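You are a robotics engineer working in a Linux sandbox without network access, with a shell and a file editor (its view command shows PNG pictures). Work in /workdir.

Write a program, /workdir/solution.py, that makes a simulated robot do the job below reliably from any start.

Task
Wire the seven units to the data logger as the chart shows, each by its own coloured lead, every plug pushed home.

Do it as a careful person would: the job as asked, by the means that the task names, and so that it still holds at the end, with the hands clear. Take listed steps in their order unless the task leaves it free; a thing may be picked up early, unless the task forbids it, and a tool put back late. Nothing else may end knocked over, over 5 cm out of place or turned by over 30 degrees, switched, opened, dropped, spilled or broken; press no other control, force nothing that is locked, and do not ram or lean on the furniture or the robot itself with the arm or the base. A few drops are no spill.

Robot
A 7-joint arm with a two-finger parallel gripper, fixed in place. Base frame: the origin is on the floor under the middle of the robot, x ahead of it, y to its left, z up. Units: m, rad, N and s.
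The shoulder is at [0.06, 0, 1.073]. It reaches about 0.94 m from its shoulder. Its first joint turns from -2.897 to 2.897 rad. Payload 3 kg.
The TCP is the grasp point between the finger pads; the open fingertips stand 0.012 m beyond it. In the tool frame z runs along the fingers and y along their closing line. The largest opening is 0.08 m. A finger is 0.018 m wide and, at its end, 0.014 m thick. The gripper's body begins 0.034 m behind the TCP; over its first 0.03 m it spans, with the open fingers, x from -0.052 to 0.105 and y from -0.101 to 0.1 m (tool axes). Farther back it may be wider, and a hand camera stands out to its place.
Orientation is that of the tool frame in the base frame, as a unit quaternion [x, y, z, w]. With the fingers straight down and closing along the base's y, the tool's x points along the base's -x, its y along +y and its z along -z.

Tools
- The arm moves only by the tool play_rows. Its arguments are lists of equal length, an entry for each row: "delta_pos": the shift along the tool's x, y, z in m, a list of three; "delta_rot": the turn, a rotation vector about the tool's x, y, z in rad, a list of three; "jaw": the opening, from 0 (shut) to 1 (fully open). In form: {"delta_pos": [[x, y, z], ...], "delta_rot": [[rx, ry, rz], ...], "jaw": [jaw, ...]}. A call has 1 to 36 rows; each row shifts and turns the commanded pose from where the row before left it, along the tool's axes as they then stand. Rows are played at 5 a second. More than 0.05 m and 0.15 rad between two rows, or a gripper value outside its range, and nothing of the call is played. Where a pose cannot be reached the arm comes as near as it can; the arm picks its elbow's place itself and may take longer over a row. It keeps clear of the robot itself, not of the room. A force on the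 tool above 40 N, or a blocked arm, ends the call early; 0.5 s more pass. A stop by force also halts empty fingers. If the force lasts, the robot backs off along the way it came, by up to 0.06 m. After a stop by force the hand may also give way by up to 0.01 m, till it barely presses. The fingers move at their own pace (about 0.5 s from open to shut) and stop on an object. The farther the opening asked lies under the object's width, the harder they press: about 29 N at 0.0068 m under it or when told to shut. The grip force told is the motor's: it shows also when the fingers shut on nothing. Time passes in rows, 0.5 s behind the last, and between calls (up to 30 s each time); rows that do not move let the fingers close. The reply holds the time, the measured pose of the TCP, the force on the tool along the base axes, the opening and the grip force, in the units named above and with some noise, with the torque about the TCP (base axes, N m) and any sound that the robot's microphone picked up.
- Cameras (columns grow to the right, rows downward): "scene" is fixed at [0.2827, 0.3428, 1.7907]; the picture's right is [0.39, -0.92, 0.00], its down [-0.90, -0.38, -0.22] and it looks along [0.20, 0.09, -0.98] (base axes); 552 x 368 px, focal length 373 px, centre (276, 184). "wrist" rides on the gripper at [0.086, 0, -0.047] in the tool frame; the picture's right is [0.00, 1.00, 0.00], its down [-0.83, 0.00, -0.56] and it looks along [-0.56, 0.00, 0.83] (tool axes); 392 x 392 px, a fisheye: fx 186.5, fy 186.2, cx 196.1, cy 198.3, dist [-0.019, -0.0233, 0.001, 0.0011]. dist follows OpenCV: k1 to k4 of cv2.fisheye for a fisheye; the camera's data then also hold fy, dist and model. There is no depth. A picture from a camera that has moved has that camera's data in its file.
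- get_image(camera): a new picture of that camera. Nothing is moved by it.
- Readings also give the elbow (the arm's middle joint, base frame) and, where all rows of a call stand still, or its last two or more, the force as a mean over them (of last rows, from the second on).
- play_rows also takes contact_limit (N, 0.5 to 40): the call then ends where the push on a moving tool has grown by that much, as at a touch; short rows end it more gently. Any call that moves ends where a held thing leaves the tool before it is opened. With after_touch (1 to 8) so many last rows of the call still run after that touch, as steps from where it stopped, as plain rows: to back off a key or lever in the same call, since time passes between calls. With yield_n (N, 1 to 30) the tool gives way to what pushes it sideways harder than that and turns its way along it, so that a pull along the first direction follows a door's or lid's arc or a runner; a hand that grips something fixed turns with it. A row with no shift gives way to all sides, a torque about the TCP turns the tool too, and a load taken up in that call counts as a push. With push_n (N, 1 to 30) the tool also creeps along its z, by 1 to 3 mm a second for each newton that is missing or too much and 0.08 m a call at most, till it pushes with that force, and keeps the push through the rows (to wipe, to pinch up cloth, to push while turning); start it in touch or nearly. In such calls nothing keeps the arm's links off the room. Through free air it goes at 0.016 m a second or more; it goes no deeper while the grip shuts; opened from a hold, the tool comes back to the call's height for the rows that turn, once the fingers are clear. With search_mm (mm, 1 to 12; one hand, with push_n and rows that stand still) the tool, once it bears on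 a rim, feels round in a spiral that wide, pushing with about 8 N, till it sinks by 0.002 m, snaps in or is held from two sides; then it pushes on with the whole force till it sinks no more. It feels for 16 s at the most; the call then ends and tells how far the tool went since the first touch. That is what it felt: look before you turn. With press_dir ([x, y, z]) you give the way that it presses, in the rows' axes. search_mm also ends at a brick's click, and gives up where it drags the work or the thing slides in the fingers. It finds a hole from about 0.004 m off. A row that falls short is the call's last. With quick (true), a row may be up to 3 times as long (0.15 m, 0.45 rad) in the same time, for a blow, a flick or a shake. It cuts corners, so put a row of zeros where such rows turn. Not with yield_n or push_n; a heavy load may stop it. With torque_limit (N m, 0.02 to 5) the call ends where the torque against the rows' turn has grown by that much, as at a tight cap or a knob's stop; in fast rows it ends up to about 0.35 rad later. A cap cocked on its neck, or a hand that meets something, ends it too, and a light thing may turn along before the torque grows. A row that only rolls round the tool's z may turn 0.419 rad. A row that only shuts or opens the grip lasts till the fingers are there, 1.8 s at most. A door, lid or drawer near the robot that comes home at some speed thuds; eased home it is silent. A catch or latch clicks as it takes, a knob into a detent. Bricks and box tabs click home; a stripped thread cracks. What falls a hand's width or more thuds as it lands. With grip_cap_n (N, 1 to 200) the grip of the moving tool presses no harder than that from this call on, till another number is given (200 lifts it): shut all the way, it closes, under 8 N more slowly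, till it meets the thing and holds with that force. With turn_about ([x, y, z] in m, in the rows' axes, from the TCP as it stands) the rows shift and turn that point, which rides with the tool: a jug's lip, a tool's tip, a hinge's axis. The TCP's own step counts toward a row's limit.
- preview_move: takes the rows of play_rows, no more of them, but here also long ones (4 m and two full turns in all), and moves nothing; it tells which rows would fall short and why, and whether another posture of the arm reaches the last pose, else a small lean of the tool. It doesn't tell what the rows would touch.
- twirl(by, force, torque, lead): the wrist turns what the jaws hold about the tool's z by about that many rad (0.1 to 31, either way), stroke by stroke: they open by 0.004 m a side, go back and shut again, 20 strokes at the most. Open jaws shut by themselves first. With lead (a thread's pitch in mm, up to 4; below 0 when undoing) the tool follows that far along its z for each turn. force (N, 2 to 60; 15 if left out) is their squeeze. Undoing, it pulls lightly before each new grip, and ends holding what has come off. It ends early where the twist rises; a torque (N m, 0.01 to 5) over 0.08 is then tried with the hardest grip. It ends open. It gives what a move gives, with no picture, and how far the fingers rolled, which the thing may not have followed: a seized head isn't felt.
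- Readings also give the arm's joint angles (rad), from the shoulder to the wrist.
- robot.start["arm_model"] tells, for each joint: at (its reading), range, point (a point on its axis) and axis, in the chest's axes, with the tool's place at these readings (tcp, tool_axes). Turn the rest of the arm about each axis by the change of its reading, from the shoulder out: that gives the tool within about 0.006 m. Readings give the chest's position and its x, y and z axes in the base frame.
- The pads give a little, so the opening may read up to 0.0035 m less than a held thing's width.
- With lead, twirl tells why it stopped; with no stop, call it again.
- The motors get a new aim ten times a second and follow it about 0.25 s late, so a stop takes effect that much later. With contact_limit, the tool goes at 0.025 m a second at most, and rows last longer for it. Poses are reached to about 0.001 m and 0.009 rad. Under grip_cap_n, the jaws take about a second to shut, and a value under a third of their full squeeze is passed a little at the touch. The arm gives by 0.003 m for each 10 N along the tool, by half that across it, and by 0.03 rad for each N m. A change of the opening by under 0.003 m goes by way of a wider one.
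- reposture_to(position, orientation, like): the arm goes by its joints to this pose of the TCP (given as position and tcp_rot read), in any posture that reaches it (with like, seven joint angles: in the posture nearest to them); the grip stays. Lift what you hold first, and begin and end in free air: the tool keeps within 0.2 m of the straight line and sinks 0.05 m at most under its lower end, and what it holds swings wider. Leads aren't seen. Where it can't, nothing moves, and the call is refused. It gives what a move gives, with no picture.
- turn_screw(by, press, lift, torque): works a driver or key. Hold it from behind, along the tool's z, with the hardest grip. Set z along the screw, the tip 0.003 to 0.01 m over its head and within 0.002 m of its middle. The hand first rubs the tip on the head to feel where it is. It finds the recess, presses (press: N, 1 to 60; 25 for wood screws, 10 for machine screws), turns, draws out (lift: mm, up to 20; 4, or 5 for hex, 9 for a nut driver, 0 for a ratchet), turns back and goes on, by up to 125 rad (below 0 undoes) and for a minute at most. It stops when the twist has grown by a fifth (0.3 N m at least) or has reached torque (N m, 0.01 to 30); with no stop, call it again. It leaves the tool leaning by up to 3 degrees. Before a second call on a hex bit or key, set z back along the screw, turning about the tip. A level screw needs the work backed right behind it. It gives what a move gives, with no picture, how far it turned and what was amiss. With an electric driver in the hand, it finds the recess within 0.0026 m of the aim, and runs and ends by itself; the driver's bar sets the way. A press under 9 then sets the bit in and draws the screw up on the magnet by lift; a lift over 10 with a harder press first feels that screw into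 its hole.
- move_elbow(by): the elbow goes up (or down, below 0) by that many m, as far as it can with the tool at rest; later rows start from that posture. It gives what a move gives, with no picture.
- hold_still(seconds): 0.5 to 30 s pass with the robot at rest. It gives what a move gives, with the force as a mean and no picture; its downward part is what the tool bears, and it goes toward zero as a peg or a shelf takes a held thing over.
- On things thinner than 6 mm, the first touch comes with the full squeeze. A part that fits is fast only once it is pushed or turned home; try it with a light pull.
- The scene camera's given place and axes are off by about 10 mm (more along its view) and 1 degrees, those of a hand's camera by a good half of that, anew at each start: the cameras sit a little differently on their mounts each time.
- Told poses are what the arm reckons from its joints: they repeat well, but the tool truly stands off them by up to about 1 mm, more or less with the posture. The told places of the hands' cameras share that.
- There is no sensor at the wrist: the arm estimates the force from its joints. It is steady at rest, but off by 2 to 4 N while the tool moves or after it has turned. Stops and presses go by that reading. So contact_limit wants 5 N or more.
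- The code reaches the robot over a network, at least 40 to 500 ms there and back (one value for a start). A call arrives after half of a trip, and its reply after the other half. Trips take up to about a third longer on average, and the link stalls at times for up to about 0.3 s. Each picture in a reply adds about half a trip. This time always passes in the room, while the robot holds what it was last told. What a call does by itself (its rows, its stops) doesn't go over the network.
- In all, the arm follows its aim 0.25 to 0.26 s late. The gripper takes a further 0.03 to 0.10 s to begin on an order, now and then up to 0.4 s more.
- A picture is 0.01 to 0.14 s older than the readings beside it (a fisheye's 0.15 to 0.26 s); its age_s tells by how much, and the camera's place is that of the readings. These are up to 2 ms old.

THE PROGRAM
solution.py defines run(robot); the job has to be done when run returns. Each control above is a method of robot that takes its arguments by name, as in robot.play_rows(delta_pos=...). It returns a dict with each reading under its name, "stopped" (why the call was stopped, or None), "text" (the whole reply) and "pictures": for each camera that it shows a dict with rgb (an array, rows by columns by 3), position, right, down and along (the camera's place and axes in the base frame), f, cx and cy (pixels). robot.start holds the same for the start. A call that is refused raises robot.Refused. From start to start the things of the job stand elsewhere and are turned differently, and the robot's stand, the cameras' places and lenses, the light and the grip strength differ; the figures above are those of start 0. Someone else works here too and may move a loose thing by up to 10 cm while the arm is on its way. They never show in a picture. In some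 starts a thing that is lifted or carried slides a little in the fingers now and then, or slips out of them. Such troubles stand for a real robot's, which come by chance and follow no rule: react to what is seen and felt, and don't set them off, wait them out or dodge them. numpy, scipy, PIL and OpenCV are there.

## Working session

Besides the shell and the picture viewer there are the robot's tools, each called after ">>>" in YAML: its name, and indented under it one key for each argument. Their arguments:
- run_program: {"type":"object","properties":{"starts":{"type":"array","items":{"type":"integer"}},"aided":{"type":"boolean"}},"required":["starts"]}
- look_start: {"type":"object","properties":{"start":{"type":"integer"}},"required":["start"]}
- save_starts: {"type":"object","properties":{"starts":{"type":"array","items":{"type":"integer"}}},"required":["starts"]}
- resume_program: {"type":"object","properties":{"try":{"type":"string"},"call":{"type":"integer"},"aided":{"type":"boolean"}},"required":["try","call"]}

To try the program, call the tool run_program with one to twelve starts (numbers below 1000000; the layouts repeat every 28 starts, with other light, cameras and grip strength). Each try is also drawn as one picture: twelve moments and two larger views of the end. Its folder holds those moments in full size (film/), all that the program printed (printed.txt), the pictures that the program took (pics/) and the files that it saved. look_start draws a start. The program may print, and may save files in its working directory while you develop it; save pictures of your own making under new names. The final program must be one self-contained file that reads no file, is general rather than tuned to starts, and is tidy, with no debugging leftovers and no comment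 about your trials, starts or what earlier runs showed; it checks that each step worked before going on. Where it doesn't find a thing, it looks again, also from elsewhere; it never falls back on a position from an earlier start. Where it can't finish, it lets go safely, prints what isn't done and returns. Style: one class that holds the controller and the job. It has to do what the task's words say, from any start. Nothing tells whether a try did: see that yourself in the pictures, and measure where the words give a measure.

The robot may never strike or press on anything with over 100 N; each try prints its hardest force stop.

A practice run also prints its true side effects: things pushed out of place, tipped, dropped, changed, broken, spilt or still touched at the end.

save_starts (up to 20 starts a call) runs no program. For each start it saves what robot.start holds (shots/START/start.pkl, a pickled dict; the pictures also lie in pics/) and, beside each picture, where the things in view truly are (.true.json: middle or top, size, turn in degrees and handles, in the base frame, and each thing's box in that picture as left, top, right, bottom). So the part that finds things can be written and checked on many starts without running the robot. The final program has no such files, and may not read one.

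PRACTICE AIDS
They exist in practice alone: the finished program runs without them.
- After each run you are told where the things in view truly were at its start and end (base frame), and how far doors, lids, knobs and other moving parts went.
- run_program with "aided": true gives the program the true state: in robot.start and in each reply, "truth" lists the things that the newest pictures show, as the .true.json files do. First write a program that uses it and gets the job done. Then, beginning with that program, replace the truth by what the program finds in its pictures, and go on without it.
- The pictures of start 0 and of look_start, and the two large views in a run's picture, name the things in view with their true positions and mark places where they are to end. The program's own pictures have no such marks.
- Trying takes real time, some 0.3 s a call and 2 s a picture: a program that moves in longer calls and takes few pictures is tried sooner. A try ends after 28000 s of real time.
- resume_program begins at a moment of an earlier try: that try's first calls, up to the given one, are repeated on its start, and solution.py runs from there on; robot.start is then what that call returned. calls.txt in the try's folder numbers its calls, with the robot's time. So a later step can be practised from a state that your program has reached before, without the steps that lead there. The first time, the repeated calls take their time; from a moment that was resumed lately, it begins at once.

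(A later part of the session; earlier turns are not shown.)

```bash
cd /workdir; grep -vE "^go.*None" runs/005_start0/printed.txt | sed -E "s/'size': \[[^]]*\], //g; s/'name': //g; s/, 'foot_top_z': \[[^]]*\]//g" | cut -c1-520; python3 -c "
import cv2,numpy as np,glob,pickle
ims=[pickle.load(open(f,'rb'))[0]['pictures'] for f in sorted(glob.glob('runs/005_start0/pic*.pkl'))]
a=[np.clip(p['wrist']['rgb'][120:380,66:326,::-1]*1.4,0,255).astype(np.uint8) for p in ims[:30]]
cv2.imwrite('v/b.png',np.vstack([np.hstack(a[i*5:i*5+5]) for i in range(6)]))
cv2.imwrite('v/a.png',cv2.resize(ims[-1]['scene']['rgb'][...,::-1],None,fx=2.5,fy=2.5,interpolation=cv2.INTER_CUBIC))
"
```

```text
===== green 1 plain
[{'green plug', 'centre': [0.3, 0.693, 0.746], 'yaw': -67.0, 'tilt': 90}, {'green plug', 'centre': [0.319, 0.649, 0.746], 'yaw': -67.0, 'tilt': 90}]
time_s: 10.2 | position: [0.2974, 0.6923, 0.7559] | wrist_force: [-1.6, 0.5, -1.8] | mean force: [-1.54, 0.2, -1.73] | moment: [0.03, -0.22, -0.16] | width: 0.0173 | finger_force: 28.9
[{'green plug', 'centre': [0.4, 0.67, 0.781], 'yaw': -44.0, 'tilt': 91}, {'green plug', 'centre': [0.341, 0.66, 0.746], 'yaw': 7.0, 'tilt': 90}]
home [  0.  -17.    9.5] at [ -0.4 -27.8   9.2]
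time_s: 21.4 | position: [0.4048, 0.6731, 0.7895] | wrist_force: [-1.8, -1.2, 0.8] | moment: [0.13, -0.12, 0.09] | width: 0.0172 | finger_force: 29.5 | heard: snap | stopped in row 14: the force on the tool changed by as much as was asked; the commanded pose now lies on the row's line, as far along as the tool got [  0.4 -19.1   8.1]
time_s: 22.5 | position: [0.4048, 0.673, 0.7894] | wrist_force: [-0.5, -2.5, -1.1] | mean force: [-0.83, -2.08, -0.46] | moment: [-0.14, -0.12, 0.05] | width: 0.0172 | finger_force: 28.4 [{'green plug', 'centre': [0.407, 0.676, 0.78], 'yaw': -45.0, 'tilt': 90}, {'green plug', 'centre': [0.344, 0.665, 0.746], 'yaw': 9.0, 'tilt': 90}]
===== green 4 search
[{'green plug', 'centre': [0.407, 0.676, 0.78], 'yaw': -45.0, 'tilt': 90}, {'green plug', 'centre': [0.344, 0.665, 0.746], 'yaw': 9.0, 'tilt': 90}]
go [0.3444 0.6625 0.7705] err [ 0.1 -0.6  7.1] [-0.0021 -0.0075 -0.0025] stopped in row 2: the force on the tool passed its limit at 40 N (the readings are from after the stop); the commanded pose is now the measured one [] 30.3 [-0.2, 0.7, 2.7]
time_s: 32.5 | position: [0.3461, 0.6638, 0.7728] | wrist_force: [-4.4, -3.6, 17.9] | mean force: [-4.43, -3.62, 17.95] | moment: [-0.07, -1.64, -0.28] | width: 0.0 | finger_force: 21.6
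[{'green plug', 'centre': [0.407, 0.676, 0.78], 'yaw': -45.0, 'tilt': 90}, {'green plug', 'centre': [0.344, 0.665, 0.746], 'yaw': 9.0, 'tilt': 90}]
home [  0.  -17.    9.5] at [  2.6 -27.5  16.5]
time_s: 58.1 | position: [0.5644, 0.5225, 0.806] | wrist_force: [-7.0, -10.1, -1.8] | mean force: [-5.13, -4.86, 1.95] | moment: [-0.08, 0.02, -0.14] | width: 0.0 | finger_force: 21.9 | the tool went since the first touch: [-0.0047, 0.0047, 0.008] [ -3.8 -12.3  24.6]
time_s: 59.2 | position: [0.5644, 0.5225, 0.806] | wrist_force: [-7.3, -9.7, -2.0] | mean force: [-7.41, -9.83, -1.93] | moment: [-0.11, 0.02, -0.12] | width: 0.0 | finger_force: 22.0 [{'green plug', 'centre': [0.407, 0.676, 0.78], 'yaw': -45.0, 'tilt': 90}, {'green plug', 'centre': [0.344, 0.665, 0.746], 'yaw': 9.0, 'tilt': 90}]
===== red 0 plain
[{'red plug', 'centre': [0.413, 0.588, 0.746], 'yaw': -30.0, 'tilt': 90}, {'red plug', 'centre': [0.423, 0.54, 0.747], 'yaw': -16.0, 'tilt': 86}]
time_s: 69.1 | position: [0.4134, 0.5873, 0.7594] | wrist_force: [0.6, 0.3, 0.8] | mean force: [0.59, 0.46, 1.06] | moment: [-0.01, 0.11, 0.08] | width: 0.0111 | finger_force: 29.4
[{'red plug', 'centre': [0.345, 0.72, 0.783], 'yaw': -45.0, 'tilt': 90}, {'red plug', 'centre': [0.475, 0.575, 0.746], 'yaw': -54.0, 'tilt': 90}]
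home [  0.  -17.    9.5] at [ -0.  -29.1  14.9]
time_s: 78.9 | position: [0.3455, 0.7204, 0.7966] | wrist_force: [-0.8, -0.6, 0.0] | moment: [-0.33, 0.16, -0.12] | width: 0.0111 | finger_force: 28.5 | stopped in row 7: the force on the tool changed by as much as was asked; the commanded pose now lies on the row's line, as far along as the tool got [  0.  -27.8  15.2]
time_s: 80.0 | position: [0.3455, 0.7204, 0.7964] | wrist_force: [-1.5, -1.0, -0.1] | mean force: [-1.17, -0.53, -0.11] | moment: [-0.37, 0.13, -0.22] | width: 0.0111 | finger_force: 29.4 [{'red plug', 'centre': [0.346, 0.721, 0.783], 'yaw': -45.0, 'tilt': 90}, {'red plug', 'centre': [0.476, 0.575, 0.746], 'yaw': -54.0, 'tilt': 90}]
===== red 5 search
[{'red plug', 'centre': [0.343, 0.717, 0.746], 'yaw': -19.0, 'tilt': 90}, {'red plug', 'centre': [0.476, 0.575, 0.746], 'yaw': -54.0, 'tilt': 90}]
time_s: 88.9 | position: [0.345, 0.7137, 0.7709] | wrist_force: [-2.1, -6.2, 22.2] | mean force: [-1.92, -6.44, 22.02] | moment: [-0.79, -1.61, -0.67] | width: 0.0 | finger_force: 21.7
[{'red plug', 'centre': [0.343, 0.717, 0.746], 'yaw': -19.0, 'tilt': 90}, {'red plug', 'centre': [0.476, 0.575, 0.746], 'yaw': -54.0, 'tilt': 90}]
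home [ -0.  -17.    9.5] at [  2.  -33.2  10. ]
time_s: 109.9 | position: [0.5979, 0.4886, 0.7935] | wrist_force: [-0.9, -0.9, 0.2] | mean force: [-4.43, -3.78, 0.06] | moment: [-0.06, 0.16, -0.05] | width: 0.0002 | finger_force: 0.8 | the tool went since the first touch: [0.0025, -0.0026, 0.0024] | stopped in row 2: the force on the tool passed its limit at 40 N (the readings are from after the stop); the commanded pose is now the measured one [  5.9 -12.5  12.1]
time_s: 111.0 | position: [0.598, 0.4886, 0.7935] | wrist_force: [-1.9, -1.5, -0.4] | mean force: [-1.53, -1.38, -0.01] | moment: [-0.11, 0.19, 0.0] | width: 0.0002 | finger_force: 0.7 [{'red plug', 'centre': [0.343, 0.717, 0.746], 'yaw': -19.0, 'tilt': 90}, {'red plug', 'centre': [0.476, 0.575, 0.746], 'yaw': -54.0, 'tilt': 90}]
===== blue 3 search
[{'blue plug', 'centre': [0.449, 0.49, 0.747], 'yaw': -94.0, 'tilt': 90}, {'blue plug', 'centre': [0.474, 0.471, 0.747], 'yaw': -73.0, 'tilt': 90}]
go [0.4445 0.4903 0.7555] err [-0.1 -0.1  3.9] [ 0.0009 -0.0009  0.0013] stopped in row 2: the force on the tool passed its limit at 40 N (the readings are from after the stop); the commanded pose is now the measured one [] 120.1 [1.8, -0.9, -0.2]
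time_s: 121.2 | position: [0.4444, 0.4902, 0.7595] | wrist_force: [2.1, -0.5, -0.5] | mean force: [2.02, -0.51, -0.62] | moment: [-0.09, 0.5, -0.13] | width: 0.0152 | finger_force: 29.1
[{'blue plug', 'centre': [0.506, 0.56, 0.782], 'yaw': -46.0, 'tilt': 90}, {'blue plug', 'centre': [0.493, 0.474, 0.747], 'yaw': -64.0, 'tilt': 90}]
home [  0.  -17.    8.5] at [  2.  -32.1  12.5]
time_s: 134.8 | position: [0.5114, 0.5675, 0.7935] | wrist_force: [0.6, -0.8, -1.2] | mean force: [-3.78, -5.04, 0.08] | moment: [-0.14, 0.24, 0.06] | width: 0.0152 | finger_force: 29.1 | the tool went since the first touch: [0.0078, 0.0103, -0.0004] | heard: snap | stopped in row 2: it sank and bears again, or is held from two sides; the commanded pose is now the measured one [  0.4 -18.1  12.1]
time_s: 135.9 | position: [0.5114, 0.5675, 0.7935] | wrist_force: [1.5, 0.0, -1.4] | mean force: [1.36, -0.16, -1.33] | moment: [-0.15, 0.23, 0.04] | width: 0.0152 | finger_force: 29.5 [{'blue plug', 'centre': [0.514, 0.571, 0.781], 'yaw': -45.0, 'tilt': 88}, {'blue plug', 'centre': [0.5, 0.474, 0.747], 'yaw': -63.0, 'tilt': 90}]
===== blue 6 plain
[{'blue plug', 'centre': [0.514, 0.571, 0.781], 'yaw': -45.0, 'tilt': 88}, {'blue plug', 'centre': [0.5, 0.474, 0.747], 'yaw': -63.0, 'tilt': 90}]
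time_s: 144.9 | position: [0.4957, 0.472, 0.7549] | wrist_force: [2.2, -0.6, 0.6] | mean force: [2.02, -0.93, 0.54] | moment: [-0.13, 0.51, -0.09] | width: 0.0153 | finger_force: 28.9
[{'blue plug', 'centre': [0.514, 0.571, 0.781], 'yaw': -45.0, 'tilt': 88}, {'blue plug', 'centre': [0.61, 0.456, 0.782], 'yaw': -45.0, 'tilt': 90}]
home [ -0.  -17.    8.5] at [  0.  -32.2   8.3]
time_s: 156.8 | position: [0.6167, 0.4613, 0.7882] | wrist_force: [-2.6, 0.3, -0.7] | moment: [0.15, -0.08, -0.01] | width: 0.0153 | finger_force: 29.2 | heard: snap | stopped in row 18: the force on the tool changed by as much as was asked; the commanded pose now lies on the row's line, as far along as the tool got [  0.5 -18.4   6.8]
time_s: 157.8 | position: [0.6167, 0.4613, 0.7883] | wrist_force: [-1.6, -1.7, -2.9] | mean force: [-1.69, -0.91, -2.26] | moment: [0.19, -0.11, -0.07] | width: 0.0153 | finger_force: 29.4 [{'blue plug', 'centre': [0.514, 0.571, 0.781], 'yaw': -45.0, 'tilt': 88}, {'blue plug', 'centre': [0.62, 0.465, 0.781], 'yaw': -45.0, 'tilt': 88}]
```

View /workdir/v/b.png

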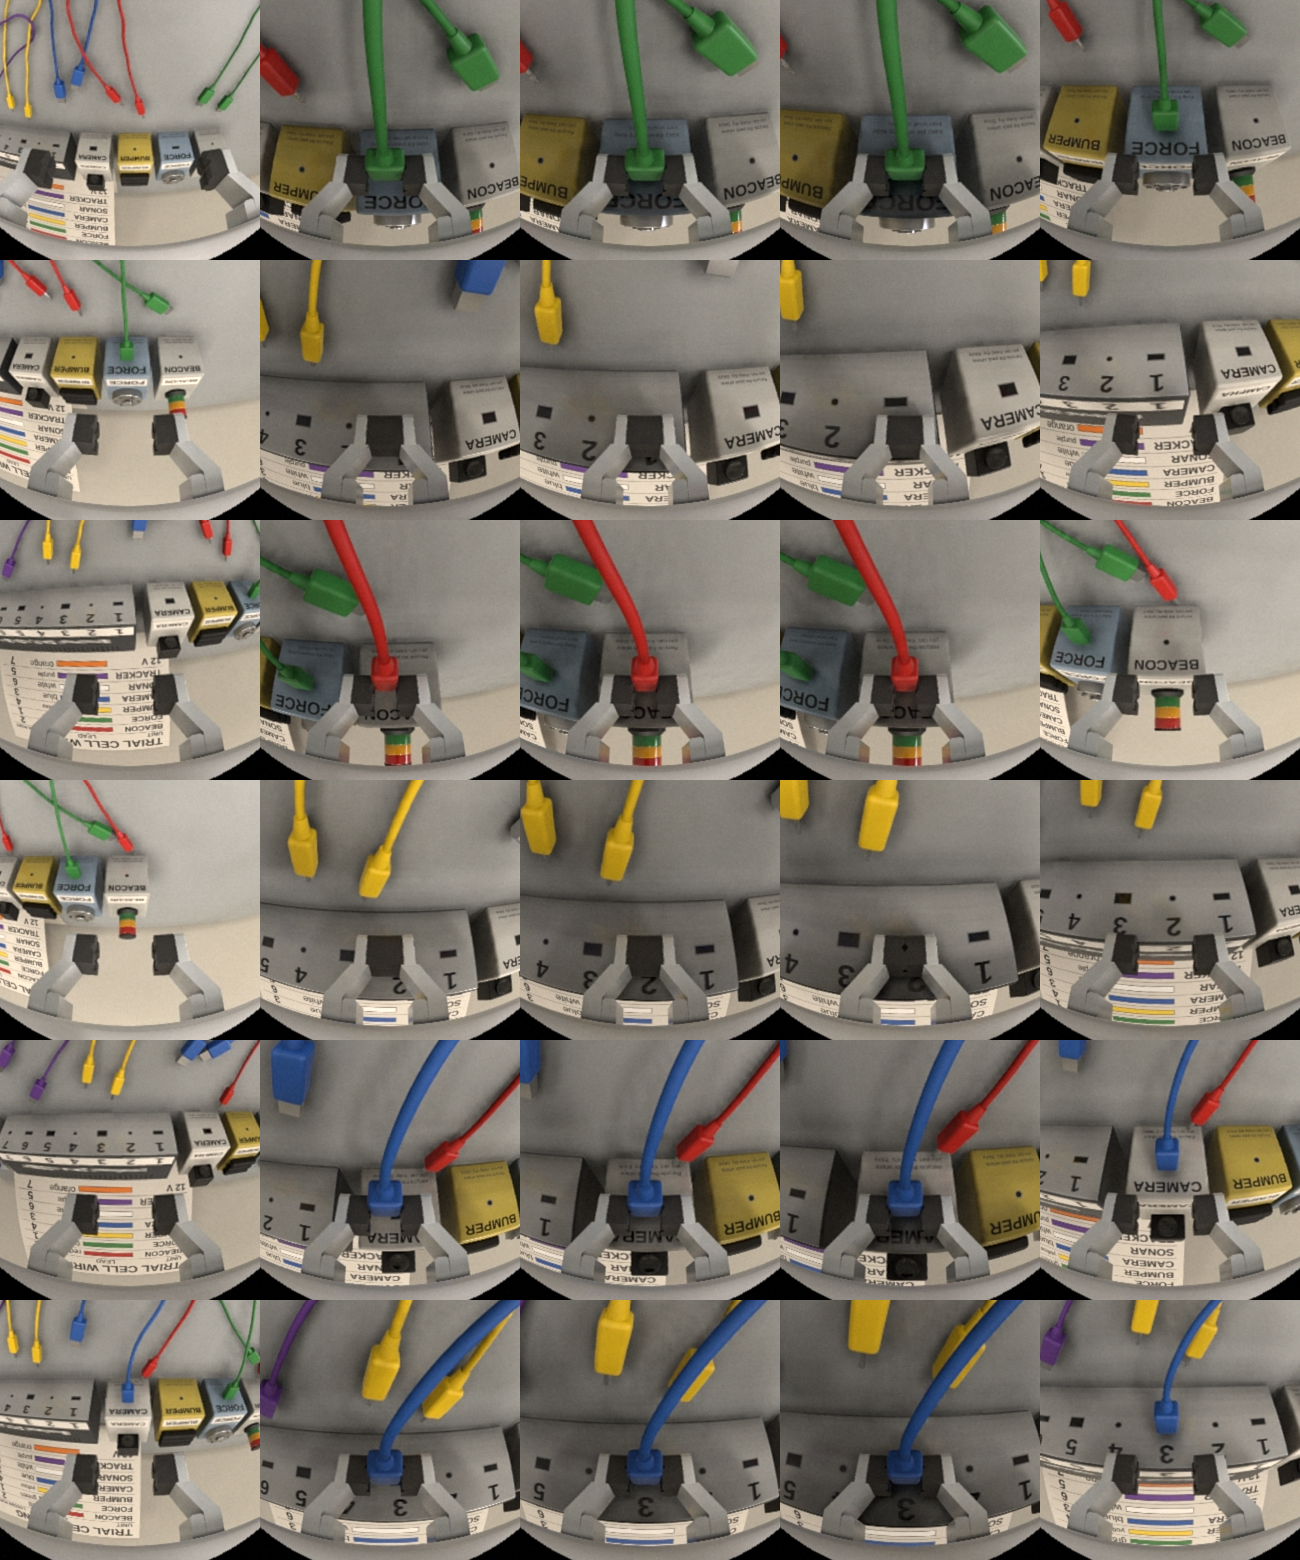

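View /workdir/runs/005_start0/film.png

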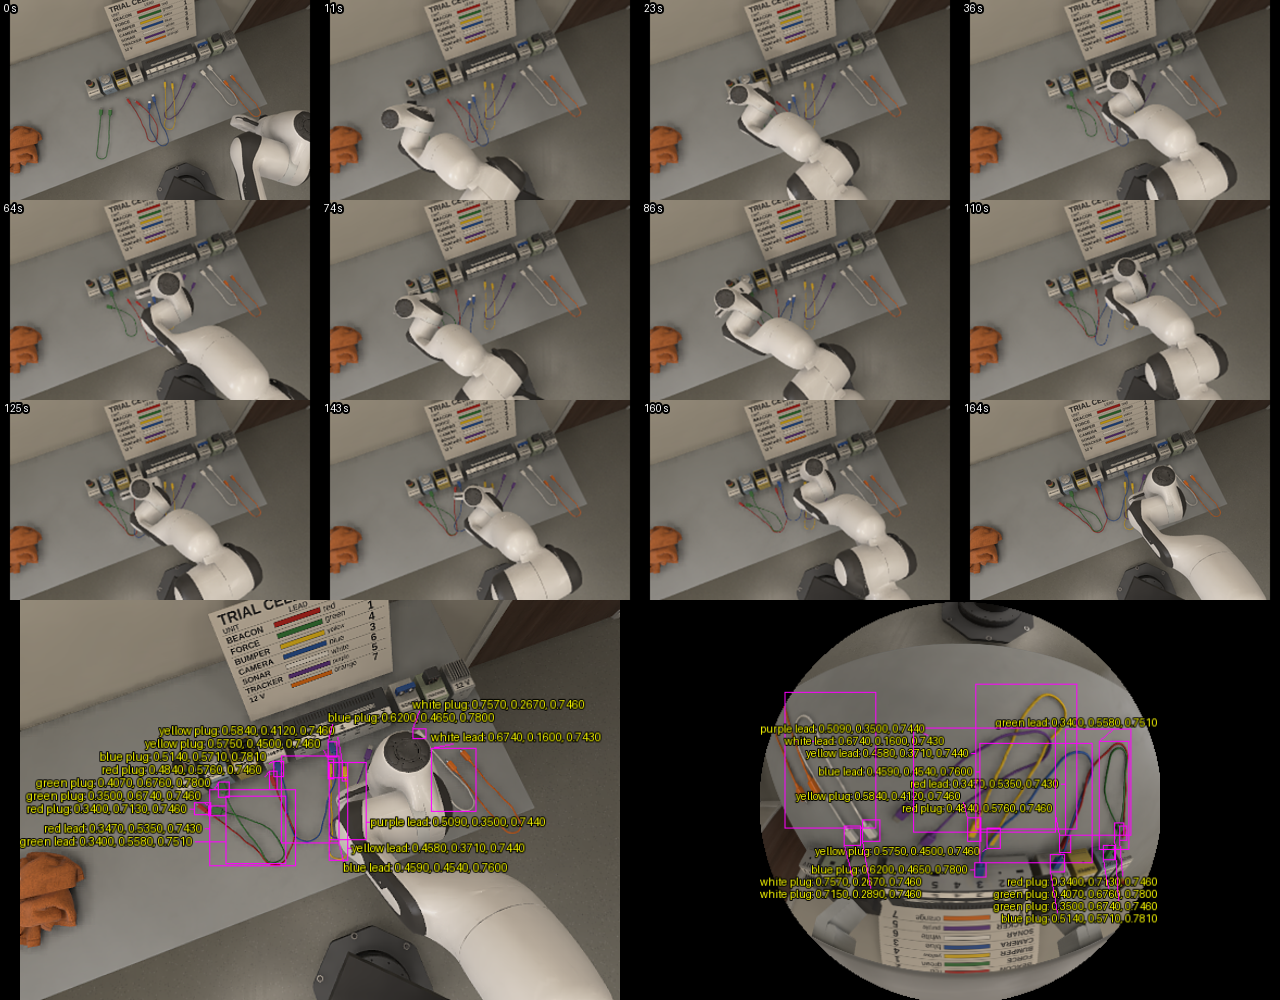

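```bash
cd /workdir; cat > lib1.py <<'E'
import numpy as np, pickle
from scipy.spatial.transform import Rotation as Rot
np.set_printoptions(suppress=True,linewidth=200)
up=np.array([0,0,1.])
S=np.array([-412.5,-337.5,-262.5,-187.5,-114,-76,-38,0,38,76,114,187.5,262.5,337.5])/1000
def hd(p): return np.array([-np.sin(p),np.cos(p),0])
def tool(psi,tilt):
    h=hd(psi); z=-up*np.cos(tilt)+h*np.sin(tilt); x=-h*np.cos(tilt)-up*np.sin(tilt)
    return np.column_stack([x,np.cross(z,x),z])
class M:
    def __init__(s,robot,O,a):
        a=np.array(a)/np.linalg.norm(a); s.O=np.array(O); s.B=np.column_stack([a,np.cross(up,a),up])
        s.r=robot; s.last=robot.start; s.sync(); s.n=0; s.jaw=1.0
    def meas(s): return s.B.T@(np.array(s.last['position'])-s.O), s.B.T@Rot.from_quat(s.last['tcp_rot']).as_matrix()
    def sync(s): s.p,s.R=s.meas()
    def show(s,tag=''):
        r=s.last;t=[l for l in r['text'].split('\n') if l.startswith(('heard','the tool','stopped'))]
        print(tag,r['time_s'],(s.meas()[0]*1000).round(1),'F',(s.B.T@r.get('mean force',r['wrist_force'])).round(1),r['width'],[x[:70] for x in t])
    def go(s,*wps,jaw=None,step=0.04,**kw):
        if jaw is not None: s.jaw=jaw
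        dp=[];dr=[]
        for w in wps:
            p=np.array(w[0],float);R=s.R if w[1] is None else w[1];st=w[2] if len(w)>2 else step
            rv=Rot.from_matrix(s.R.T@R).as_rotvec()
            n=int(max(1,np.ceil(np.linalg.norm(p-s.p)/st),np.ceil(np.linalg.norm(rv)/0.13)));Rc=s.R
            for i in range(n):
                dp.append((Rc.T@(p-s.p)/n).tolist()); dr.append((rv/n).tolist()); Rc=Rc@Rot.from_rotvec(rv/n).as_matrix()
            s.p,s.R=p,R
        for k in range(0,len(dp),36):
            s.last=s.r.play_rows(delta_pos=dp[k:k+36],delta_rot=dr[k:k+36],jaw=[s.jaw]*len(dp[k:k+36]),**kw)
            if s.last['stopped']: s.show('STOP'); s.sync(); return False
        if np.linalg.norm(s.meas()[0]-s.p)>0.0015 and np.linalg.norm(s.last['wrist_force'])<5: s.show('resync'); s.sync()
        return True
    def still(s,jaw=None,k=1,**kw):
        if jaw is not None: s.jaw=jaw
        s.last=s.r.play_rows(delta_pos=[[0,0,0]]*k,delta_rot=[[0,0,0]]*k,jaw=[s.jaw]*k,**kw)
    def pic(s,cam='wrist'):
        r=s.r.get_image(camera=cam)
        pickle.dump((r,s.last),open(f'pic{s.n:03d}.pkl','wb')); s.n+=1
        return r
    def plugs(s,col):
        tr=s.last['truth']; lead=[t for t in tr if t['name']==col+' lead'][0]; out=[]
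        for t in tr:
            if t['name']==col+' plug':
                c=np.array(t['centre']);y=np.radians(t['yaw']+90);h=np.array([np.cos(y),np.sin(y),0])
                if h@(c-lead['centre'])<0: h=-h
                h=s.B.T@h; out.append((s.B.T@(c-s.O),np.arctan2(-h[0],h[1]),t['tilt'],np.diff(t['foot_top_z'])[0]))
        return sorted(out,key=lambda t:t[0][0])
    def tell(s,col): print('   ',col,[((c*1000).round().tolist(),round(np.degrees(p)),t,round(h*1000)) for c,p,t,h in s.plugs(col)])
E
cat lib1.py > solution.py; cat >> solution.py <<'E'
def run(robot):
    m=M(robot,[0.6562,0.4477,0.74],[0.7055,-0.7087,0]);T=0.24
    def survey(s):
        m.go((m.p*[1,1,0]+0.13*up,None),([s,-0.08,0.15],tool(0,-0.25))); m.pic()
    def grab(g,psi,jaw=0.5,z=0.016):
        g=g*[1,1,0]+z*up
        m.go((g+0.07*up,tool(psi,T)),(g+0.015*up,None),jaw=jaw)
        m.go((g,None,0.004),contact_limit=8); m.still(0); m.show('closed')
    survey(-0.35)
    for col,k,mis in [('green',0,25),('green',0,-40),('green',0,55),('red',0,-30),('red',0,45)]:
        m.tell(col); c,psi,_,_=m.plugs(col)[k]; print('mismatch',mis,'grip heading',np.degrees(psi)+mis)
        g=c-0.001*hd(psi); pg=psi+np.radians(mis)
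        if 0.02+0.1*abs(np.sin(pg))>-g[1]: print('no room'); continue
        grab(g,pg,0.55); m.tell(col); m.go((m.p+0.01*up,None)); m.show(); m.tell(col)
        m.go((m.p-0.01*up,tool(psi,T),0.004)); m.still(0.45); m.go((m.p+0.07*up,None))
    # jack into its socket, off by 2 mm, then by 1 mm
    survey(-0.2); m.tell('yellow'); c,psi,_,_=m.plugs('yellow')[0]
    grab(c-0.004*hd(psi),psi,0.35); g=m.meas()[0]; dz=g[2]-0.006
    home=np.array([S[2],-0.016,0.040+dz])
    m.go((m.p+0.03*up,None),([-0.16,-0.13,0.05],tool(0.6,T)),([S[2],-0.12,0.05],tool(0,T)),(home-[0,0.035,0.009],None)); m.pic(); m.tell('yellow')
    for off in [(0.003,0),(0.002,0),(0,0.002),(0.0012,0),(0,0)]:
        m.go((home+[off[0],-0.022,off[1]],None,0.01)); m.show(f'try {off}'); m.tell('yellow')
        m.go((home+[off[0],0.003,off[1]],None,0.0015),contact_limit=14); m.tell('yellow')
        if 'snap' in m.last['text']: break
    for i in range(6):
        m.go((m.p-[0,0.001,0],None)); m.still(k=3); m.show('pull'); m.tell('yellow')
    m.go((m.p+[0,0.012,0],None,0.0015),contact_limit=14); m.tell('yellow')
    m.still(0.3); m.go((m.p+[0,-0.01,0.04],None)); survey(-0.15); m.tell('yellow')
    # the other end by its cable
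    c,psi,_,_=m.plugs('yellow')[1]
    g=c-0.035*hd(psi); g[2]=0.022
    m.go((g+0.07*up,tool(psi*0.6,T)),(g,None),jaw=0.3); m.go((g-0.015*up,None,0.002),contact_limit=6)
    m.go((m.p+0.001*up,None)); m.still(0); m.show('cable'); m.go((m.p+0.01*up,None)); m.tell('yellow'); m.pic()
    m.go((m.p+[0.0,-0.06,0],tool(0,T)),(m.p+[0,-0.06,-0.008],None,0.004)); m.tell('yellow'); m.still(0.3); m.go((m.p+0.05*up,None)); m.tell('yellow')
    survey(-0.15)
E
```

```text
(no output)
```

>>> run_program:
  starts: [0]
  aided: true

```text
start 0: the program ran to its end; ended at 101 s after 68 calls; force stops 0; side effects: none; picture: runs/006_start0/film.png
truly, at the start (base frame, m): red lead middle [0.348, 0.452, 0.745]; red plug middle [0.413, 0.588, 0.746], turned -30.0 degrees; red plug middle [0.423, 0.54, 0.747], turned -16.0 degrees; green lead middle [0.187, 0.62, 0.743]; green plug middle [0.3, 0.693, 0.746], turned -67.0 degrees; green plug middle [0.319, 0.649, 0.746], turned -67.0 degrees; yellow lead middle [0.458, 0.371, 0.744]; yellow plug middle [0.575, 0.45, 0.746], turned -62.0 degrees; yellow plug middle [0.584, 0.412, 0.746], turned -60.0 degrees; blue lead middle [0.353, 0.392, 0.744]; blue plug middle [0.435, 0.477, 0.747], turned -66.0 degrees; blue plug middle [0.478, 0.471, 0.747], turned -49.0 degrees; white lead middle [0.674, 0.16, 0.743]; white plug middle [0.757, 0.267, 0.746], turned -28.0 degrees; white plug middle [0.715, 0.289, 0.746], turned -28.0 degrees; purple lead middle [0.509, 0.35, 0.744]
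truly, at the end (base frame, m): red lead middle [0.341, 0.463, 0.744]; red plug middle [0.41, 0.585, 0.746], turned -31.0 degrees; red plug middle [0.438, 0.554, 0.746], turned -37.0 degrees; green lead middle [0.181, 0.645, 0.743]; green plug middle [0.301, 0.694, 0.746], turned -91.0 degrees; green plug middle [0.319, 0.649, 0.746], turned -68.0 degrees; yellow lead middle [0.41, 0.442, 0.752]; yellow plug middle [0.459, 0.621, 0.78], turned -44.0 degrees; yellow plug middle [0.542, 0.418, 0.75], turned -52.0 degrees; blue lead middle [0.354, 0.4, 0.744]; blue plug middle [0.437, 0.5, 0.747], turned -57.0 degrees; blue plug middle [0.478, 0.471, 0.747], turned -52.0 degrees; white lead middle [0.674, 0.16, 0.743]; white plug middle [0.757, 0.267, 0.746], turned -28.0 degrees; white plug middle [0.715, 0.289, 0.746], turned -28.0 degrees; purple lead middle [0.468, 0.415, 0.749]
low [([-263.0, -27.0, 43.0], 0, 93, 15), ([-44.0, -52.0, 6.0], -33, 88, 13)]
try (0.0012, 0) 58.6 [-261.5  -37.6   51. ] F [-1.2 -0.6 -1.4] 0.0112 []
    yellow [([-262.0, -34.0, 40.0], 0, 93, 15), ([-44.0, -52.0, 6.0], -33, 88, 13)]
STOP 62.6 [-261.8  -19.6   49.5] F [-1.6  0.6 -0.1] 0.0112 ['stopped in row 17: the force on the tool changed by as much as was ask']
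    yellow [([-263.0, -17.0, 39.0], 0, 93, 15), ([-44.0, -52.0, 6.0], -34, 89, 13)]
resync 63.7 [-262.3  -38.4   53.2] F [0.4 1.1 1.7] 0.0111 []
try (0, 0) 63.7 [-262.3  -38.4   53.2] F [0.4 1.1 1.7] 0.0111 []
    yellow [([-263.0, -35.0, 42.0], 0, 93, 15), ([-45.0, -52.0, 6.0], -35, 89, 13)]
STOP 67.8 [-261.8  -20.5   49.4] F [-0.8 -1.3 -0.6] 0.0111 ['stopped in row 17: the force on the tool changed by as much as was ask']
    yellow [([-262.0, -17.0, 39.0], 0, 93, 14), ([-43.0, -50.0, 6.0], -34, 89, 13)]
pull 69.9 [-261.7  -20.5   49.2] F [ 0.   3.1 -4.1] 0.0111 []
    yellow [([-262.0, -17.0, 39.0], 0, 93, 15), ([-43.0, -50.0, 6.0], -34, 89, 13)]
pull 72.1 [-261.7  -20.7   49.2] F [ 0.2  6.1 -4.8] 0.0111 []
    yellow [([-262.0, -17.0, 39.0], 0, 93, 15), ([-43.0, -50.0, 6.0], -34, 89, 13)]
pull 74.2 [-261.9  -22.5   49.3] F [-0.6  2.5 -2.7] 0.0111 []
    yellow [([-263.0, -20.0, 39.0], 0, 93, 15), ([-43.0, -50.0, 6.0], -34, 90, 12)]
pull 76.4 [-261.7  -24.1   49.4] F [ 0.1  2.1 -2.2] 0.0111 []
    yellow [([-263.0, -21.0, 39.0], 0, 93, 15), ([-43.0, -50.0, 6.0], -34, 89, 13)]
pull 78.5 [-261.7  -24.2   49.3] F [ 0.4  2.7 -0.7] 0.0111 []
    yellow [([-263.0, -21.0, 38.0], 0, 94, 15), ([-43.0, -50.0, 6.0], -34, 89, 13)]
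pull 80.7 [-262.   -26.2   49.3] F [ 2.4  0.5 -2.5] 0.0111 []
    yellow [([-262.0, -23.0, 39.0], 0, 93, 15), ([-43.0, -50.0, 6.0], -34, 89, 13)]
STOP 83.0 [-261.9  -20.    49.5] F [-0.7 -1.7 -0.8] 0.0111 ['stopped in row 8: the force on the tool changed by as much as was aske']
    yellow [([-263.0, -17.0, 39.0], 0, 93, 15), ([-43.0, -50.0, 6.0], -34, 88, 13)]
    yellow [([-262.0, -17.0, 39.0], 1, 91, 13), ([-43.0, -50.0, 6.0], -34, 88, 13)]
STOP 91.6 [-62.8 -79.3  14.3] F [1.6 0.3 1.5] 0.0241 ['stopped in row 7: the force on the tool changed by as much as was aske']
cable 93.5 [-62.9 -79.2  15.5] F [ 1.5  0.6 -0.3] 0.0046 []
    yellow [([-262.0, -17.0, 39.0], 1, 91, 13), ([-49.0, -47.0, 16.0], -26, 89, 14)]
    yellow [([-262.0, -17.0, 40.0], 1, 91, 13), ([-61.0, -105.0, 9.0], -5, 89, 14)]
    yellow [([-262.0, -17.0, 40.0], 1, 91, 13), ([-60.0, -102.0, 10.0], -7, 89, 13)]
```

```bash
cd /workdir; cat runs/006_start0/printed.txt | cut -c1-250
```

```text
    green [([-425.0, -79.0, 6.0], -22, 90, 12), ([-381.0, -97.0, 6.0], -22, 90, 12)]
mismatch 25 grip heading 3.1296465715779007
resync 6.8 [-425.4  -79.7   32.4] F [-3.2 -1.4 -0.6] 0.044 []
closed 9.5 [-425.5  -80.9   14.7] F [2.  0.5 0.3] 0.0172 []
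    green [([-427.0, -79.0, 6.0], 4, 90, 13), ([-381.0, -97.0, 6.0], -22, 90, 12)]
 10.4 [-425.6  -81.    24.8] F [ 0.6  1.3 -1.7] 0.0172 []
    green [([-427.0, -79.0, 16.0], 4, 90, 13), ([-381.0, -97.0, 6.0], -22, 90, 12)]
    green [([-426.0, -80.0, 6.0], -21, 90, 12), ([-381.0, -97.0, 6.0], -22, 90, 12)]
mismatch -40 grip heading -60.8703534284221
no room
    green [([-426.0, -80.0, 6.0], -21, 90, 12), ([-381.0, -97.0, 6.0], -22, 90, 12)]
mismatch 55 grip heading 34.1296465715779
closed 19.4 [-425.8  -81.7   15.3] F [-0.2  0.5  0.3] 0.0315 []
    green [([-428.0, -79.0, 11.0], -5, 69, 28), ([-381.0, -97.0, 6.0], -22, 90, 12)]
 20.2 [-426.   -82.2   25.6] F [-0.8 -0.  -1.4] 0.0315 []
    green [([-429.0, -80.0, 21.0], -5, 69, 29), ([-381.0, -97.0, 6.0], -22, 90, 12)]
    red [([-271.0, -73.0, 6.0], 15, 90, 12), ([-230.0, -100.0, 7.0], 29, 86, 16)]
mismatch -30 grip heading -14.870353428422101
STOP 28.5 [-271.1  -74.1   20.4] F [-1.  -0.7  2.3] 0.0443 ['stopped in row 4: the force on the tool changed by as much as was aske']
closed 29.6 [-270.9  -74.9   19.8] F [-0.7 -0.8  1.3] 0.0112 []
    red [([-272.0, -77.0, 6.0], -14, 89, 13), ([-229.0, -94.0, 7.0], 27, 86, 16)]
resync 30.5 [-270.7  -75.8   29.2] F [ 0.6 -0.9 -0.1] 0.0112 []
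 30.5 [-270.7  -75.8   29.2] F [ 0.6 -0.9 -0.1] 0.0112 []
    red [([-271.0, -78.0, 16.0], -14, 89, 14), ([-229.0, -94.0, 7.0], 27, 86, 15)]
    red [([-271.0, -78.0, 6.0], 15, 90, 12), ([-228.0, -91.0, 7.0], 23, 87, 15)]
mismatch 45 grip heading 60.1296465715779
no room
    yellow [([-59.0, -56.0, 6.0], -17, 90, 12), ([-26.0, -76.0, 6.0], -15, 88, 13)]
closed 41.4 [-60.  -58.5  16.6] F [1.3 0.2 1.3] 0.0112 []
    yellow [([-263.0, -48.0, 32.0], 0, 94, 16), ([-45.0, -56.0, 6.0], -28, 88, 13)]
try (0.003, 0) 46.4 [-259.3  -37.8   51.1] F [ 0.1  0.  -1.2] 0.0112 []
    yellow [([-260.0, -35.0, 40.0], 0, 93, 15), ([-44.0, -55.0, 6.0], -30, 88, 13)]
STOP 49.0 [-259.6  -29.6   51.3] F [-0.1 -4.  -0.5] 0.0112 ['stopped in row 10: the force on the tool changed by as much as was ask']
    yellow [([-260.0, -27.0, 41.0], 0, 93, 15), ([-45.0, -54.0, 6.0], -30, 89, 13)]
try (0.002, 0) 49.9 [-260.4  -37.6   51.4] F [ 0.  -0.8  0.3] 0.0112 []
    yellow [([-260.0, -34.0, 41.0], 0, 94, 15), ([-44.0, -54.0, 6.0], -31, 88, 13)]
STOP 54.0 [-261.6  -20.1   49. ] F [-1.3  2.4 -2.8] 0.0112 ['stopped in row 17: the force on the tool changed by as much as was ask']
    yellow [([-262.0, -17.0, 39.0], 1, 93, 15), ([-45.0, -53.0, 6.0], -32, 89, 13)]
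resync 55.1 [-261.4  -38.2   55.6] F [ 0.9  1.8 -1. ] 0.0112 []
try (0, 0.002) 55.1 [-261.4  -38.2   55.6] F [ 0.9  1.8 -1. ] 0.0112 []
    yellow [([-263.0, -35.0, 45.0], 0, 94, 16), ([-44.0, -52.0, 6.0], -33, 88, 13)]
STOP 57.8 [-262.3  -29.7   53.8] F [ 0.6 -2.5  0.2] 0.0112 ['stopped in row 10: the force on the tool changed by as much as was ask']
    yellow [([-263.0, -27.0, 43.0], 0, 93, 15), ([-44.0, -52.0, 6.0], -33, 88, 13)]
try (0.0012, 0) 58.6 [-261.5  -37.6   51. ] F [-1.2 -0.6 -1.4] 0.0112 []
    yellow [([-262.0, -34.0, 40.0], 0, 93, 15), ([-44.0, -52.0, 6.0], -33, 88, 13)]
STOP 62.6 [-261.8  -19.6   49.5] F [-1.6  0.6 -0.1] 0.0112 ['stopped in row 17: the force on the tool changed by as much as was ask']
    yellow [([-263.0, -17.0, 39.0], 0, 93, 15), ([-44.0, -52.0, 6.0], -34, 89, 13)]
resync 63.7 [-262.3  -38.4   53.2] F [0.4 1.1 1.7] 0.0111 []
try (0, 0) 63.7 [-262.3  -38.4   53.2] F [0.4 1.1 1.7] 0.0111 []
    yellow [([-263.0, -35.0, 42.0], 0, 93, 15), ([-45.0, -52.0, 6.0], -35, 89, 13)]
STOP 67.8 [-261.8  -20.5   49.4] F [-0.8 -1.3 -0.6] 0.0111 ['stopped in row 17: the force on the tool changed by as much as was ask']
    yellow [([-262.0, -17.0, 39.0], 0, 93, 14), ([-43.0, -50.0, 6.0], -34, 89, 13)]
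pull 69.9 [-261.7  -20.5   49.2] F [ 0.   3.1 -4.1] 0.0111 []
    yellow [([-262.0, -17.0, 39.0], 0, 93, 15), ([-43.0, -50.0, 6.0], -34, 89, 13)]
pull 72.1 [-261.7  -20.7   49.2] F [ 0.2  6.1 -4.8] 0.0111 []
    yellow [([-262.0, -17.0, 39.0], 0, 93, 15), ([-43.0, -50.0, 6.0], -34, 89, 13)]
pull 74.2 [-261.9  -22.5   49.3] F [-0.6  2.5 -2.7] 0.0111 []
    yellow [([-263.0, -20.0, 39.0], 0, 93, 15), ([-43.0, -50.0, 6.0], -34, 90, 12)]
pull 76.4 [-261.7  -24.1   49.4] F [ 0.1  2.1 -2.2] 0.0111 []
    yellow [([-263.0, -21.0, 39.0], 0, 93, 15), ([-43.0, -50.0, 6.0], -34, 89, 13)]
pull 78.5 [-261.7  -24.2   49.3] F [ 0.4  2.7 -0.7] 0.0111 []
    yellow [([-263.0, -21.0, 38.0], 0, 94, 15), ([-43.0, -50.0, 6.0], -34, 89, 13)]
pull 80.7 [-262.   -26.2   49.3] F [ 2.4  0.5 -2.5] 0.0111 []
    yellow [([-262.0, -23.0, 39.0], 0, 93, 15), ([-43.0, -50.0, 6.0], -34, 89, 13)]
STOP 83.0 [-261.9  -20.    49.5] F [-0.7 -1.7 -0.8] 0.0111 ['stopped in row 8: the force on the tool changed by as much as was aske']
    yellow [([-263.0, -17.0, 39.0], 0, 93, 15), ([-43.0, -50.0, 6.0], -34, 88, 13)]
    yellow [([-262.0, -17.0, 39.0], 1, 91, 13), ([-43.0, -50.0, 6.0], -34, 88, 13)]
STOP 91.6 [-62.8 -79.3  14.3] F [1.6 0.3 1.5] 0.0241 ['stopped in row 7: the force on the tool changed by as much as was aske']
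cable 93.5 [-62.9 -79.2  15.5] F [ 1.5  0.6 -0.3] 0.0046 []
    yellow [([-262.0, -17.0, 39.0], 1, 91, 13), ([-49.0, -47.0, 16.0], -26, 89, 14)]
    yellow [([-262.0, -17.0, 40.0], 1, 91, 13), ([-61.0, -105.0, 9.0], -5, 89, 14)]
    yellow [([-262.0, -17.0, 40.0], 1, 91, 13), ([-60.0, -102.0, 10.0], -7, 89, 13)]
```

```bash
cd /workdir; cat > t5.py <<'E'
from geo import *
import glob
ims=[pickle.load(open(f,'rb'))[0]['pictures']['wrist']['rgb'][...,::-1] for f in sorted(glob.glob('runs/006_start0/pic*.pkl'))]
print(len(ims))
a=[cv2.resize(np.clip(im*1.3,0,255).astype(np.uint8),None,fx=1.4,fy=1.4,interpolation=cv2.INTER_CUBIC) for im in ims]
cv2.imwrite('v/a.png',np.vstack([np.hstack(a[:3]),np.hstack(a[3:6])]))
E
python3 t5.py; grep -n "snap\|heard" runs/006_start0/calls.txt | head
```

```text
6
```

View /workdir/v/a.png

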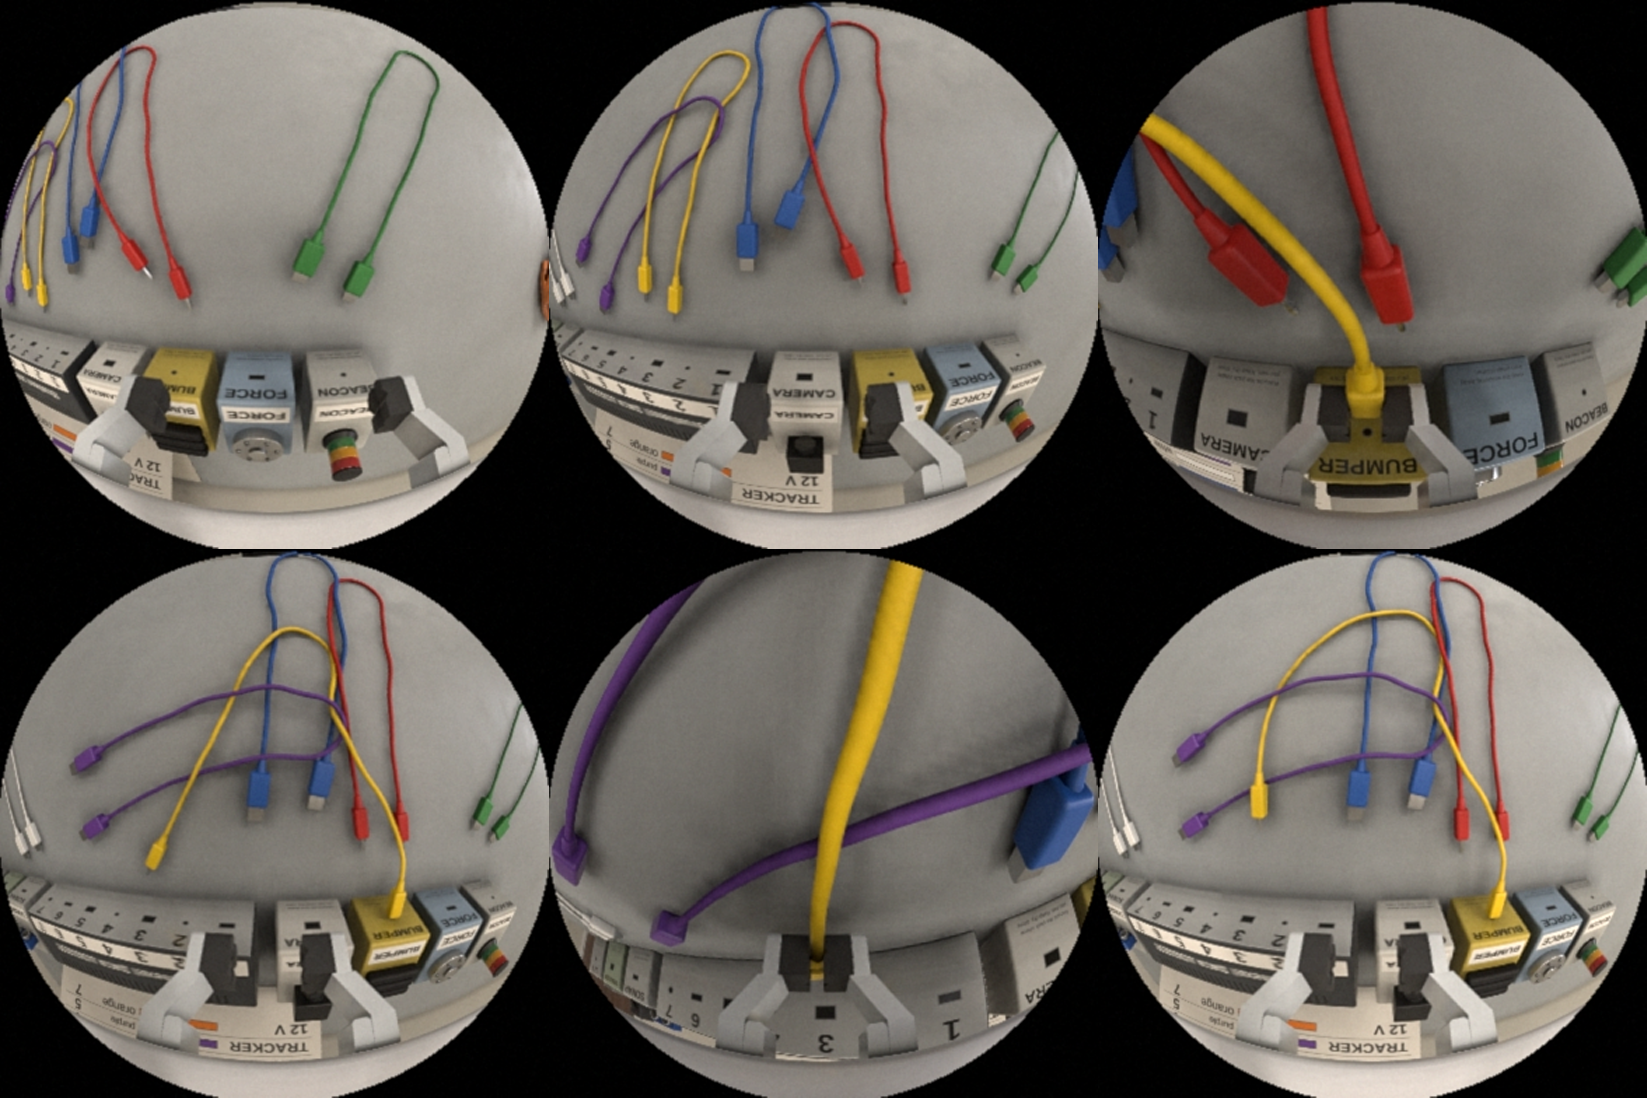

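```bash
cd /workdir; grep -E " (83.0|80.7) " runs/006_start0/calls.txt; cat lib1.py > solution.py; cat >> solution.py <<'E'
def run(robot):
    m=M(robot,[0.6562,0.4477,0.74],[0.7055,-0.7087,0]);T=0.24; m.jaw=0
    m.show('start')
    for i in range(9):
        m.p=m.p+[0,0.001,0]
        m.last=robot.play_rows(delta_pos=[(m.R.T@[0,0.001,0]).tolist(),[0,0,0],[0,0,0]],delta_rot=[[0,0,0]]*3,jaw=[0]*3); m.show('push'); 
        try: m.tell('yellow')
        except Exception as e: print(e); m.pic()
    m.still(k=3)
    for i in range(13):
        m.last=robot.play_rows(delta_pos=[(m.R.T@[0,-0.001,0]).tolist(),[0,0,0],[0,0,0]],delta_rot=[[0,0,0]]*3,jaw=[0]*3); m.show('pull'); m.tell('yellow')
    m.sync()
    m.still(k=2,push_n=20,search_mm=4,press_dir=(m.R.T@[0,1,0]).tolist()); m.show('search'); m.tell('yellow'); print(m.last['text'])
E
```

```text
52 80.7 s play_rows
53 83.0 s play_rows
```

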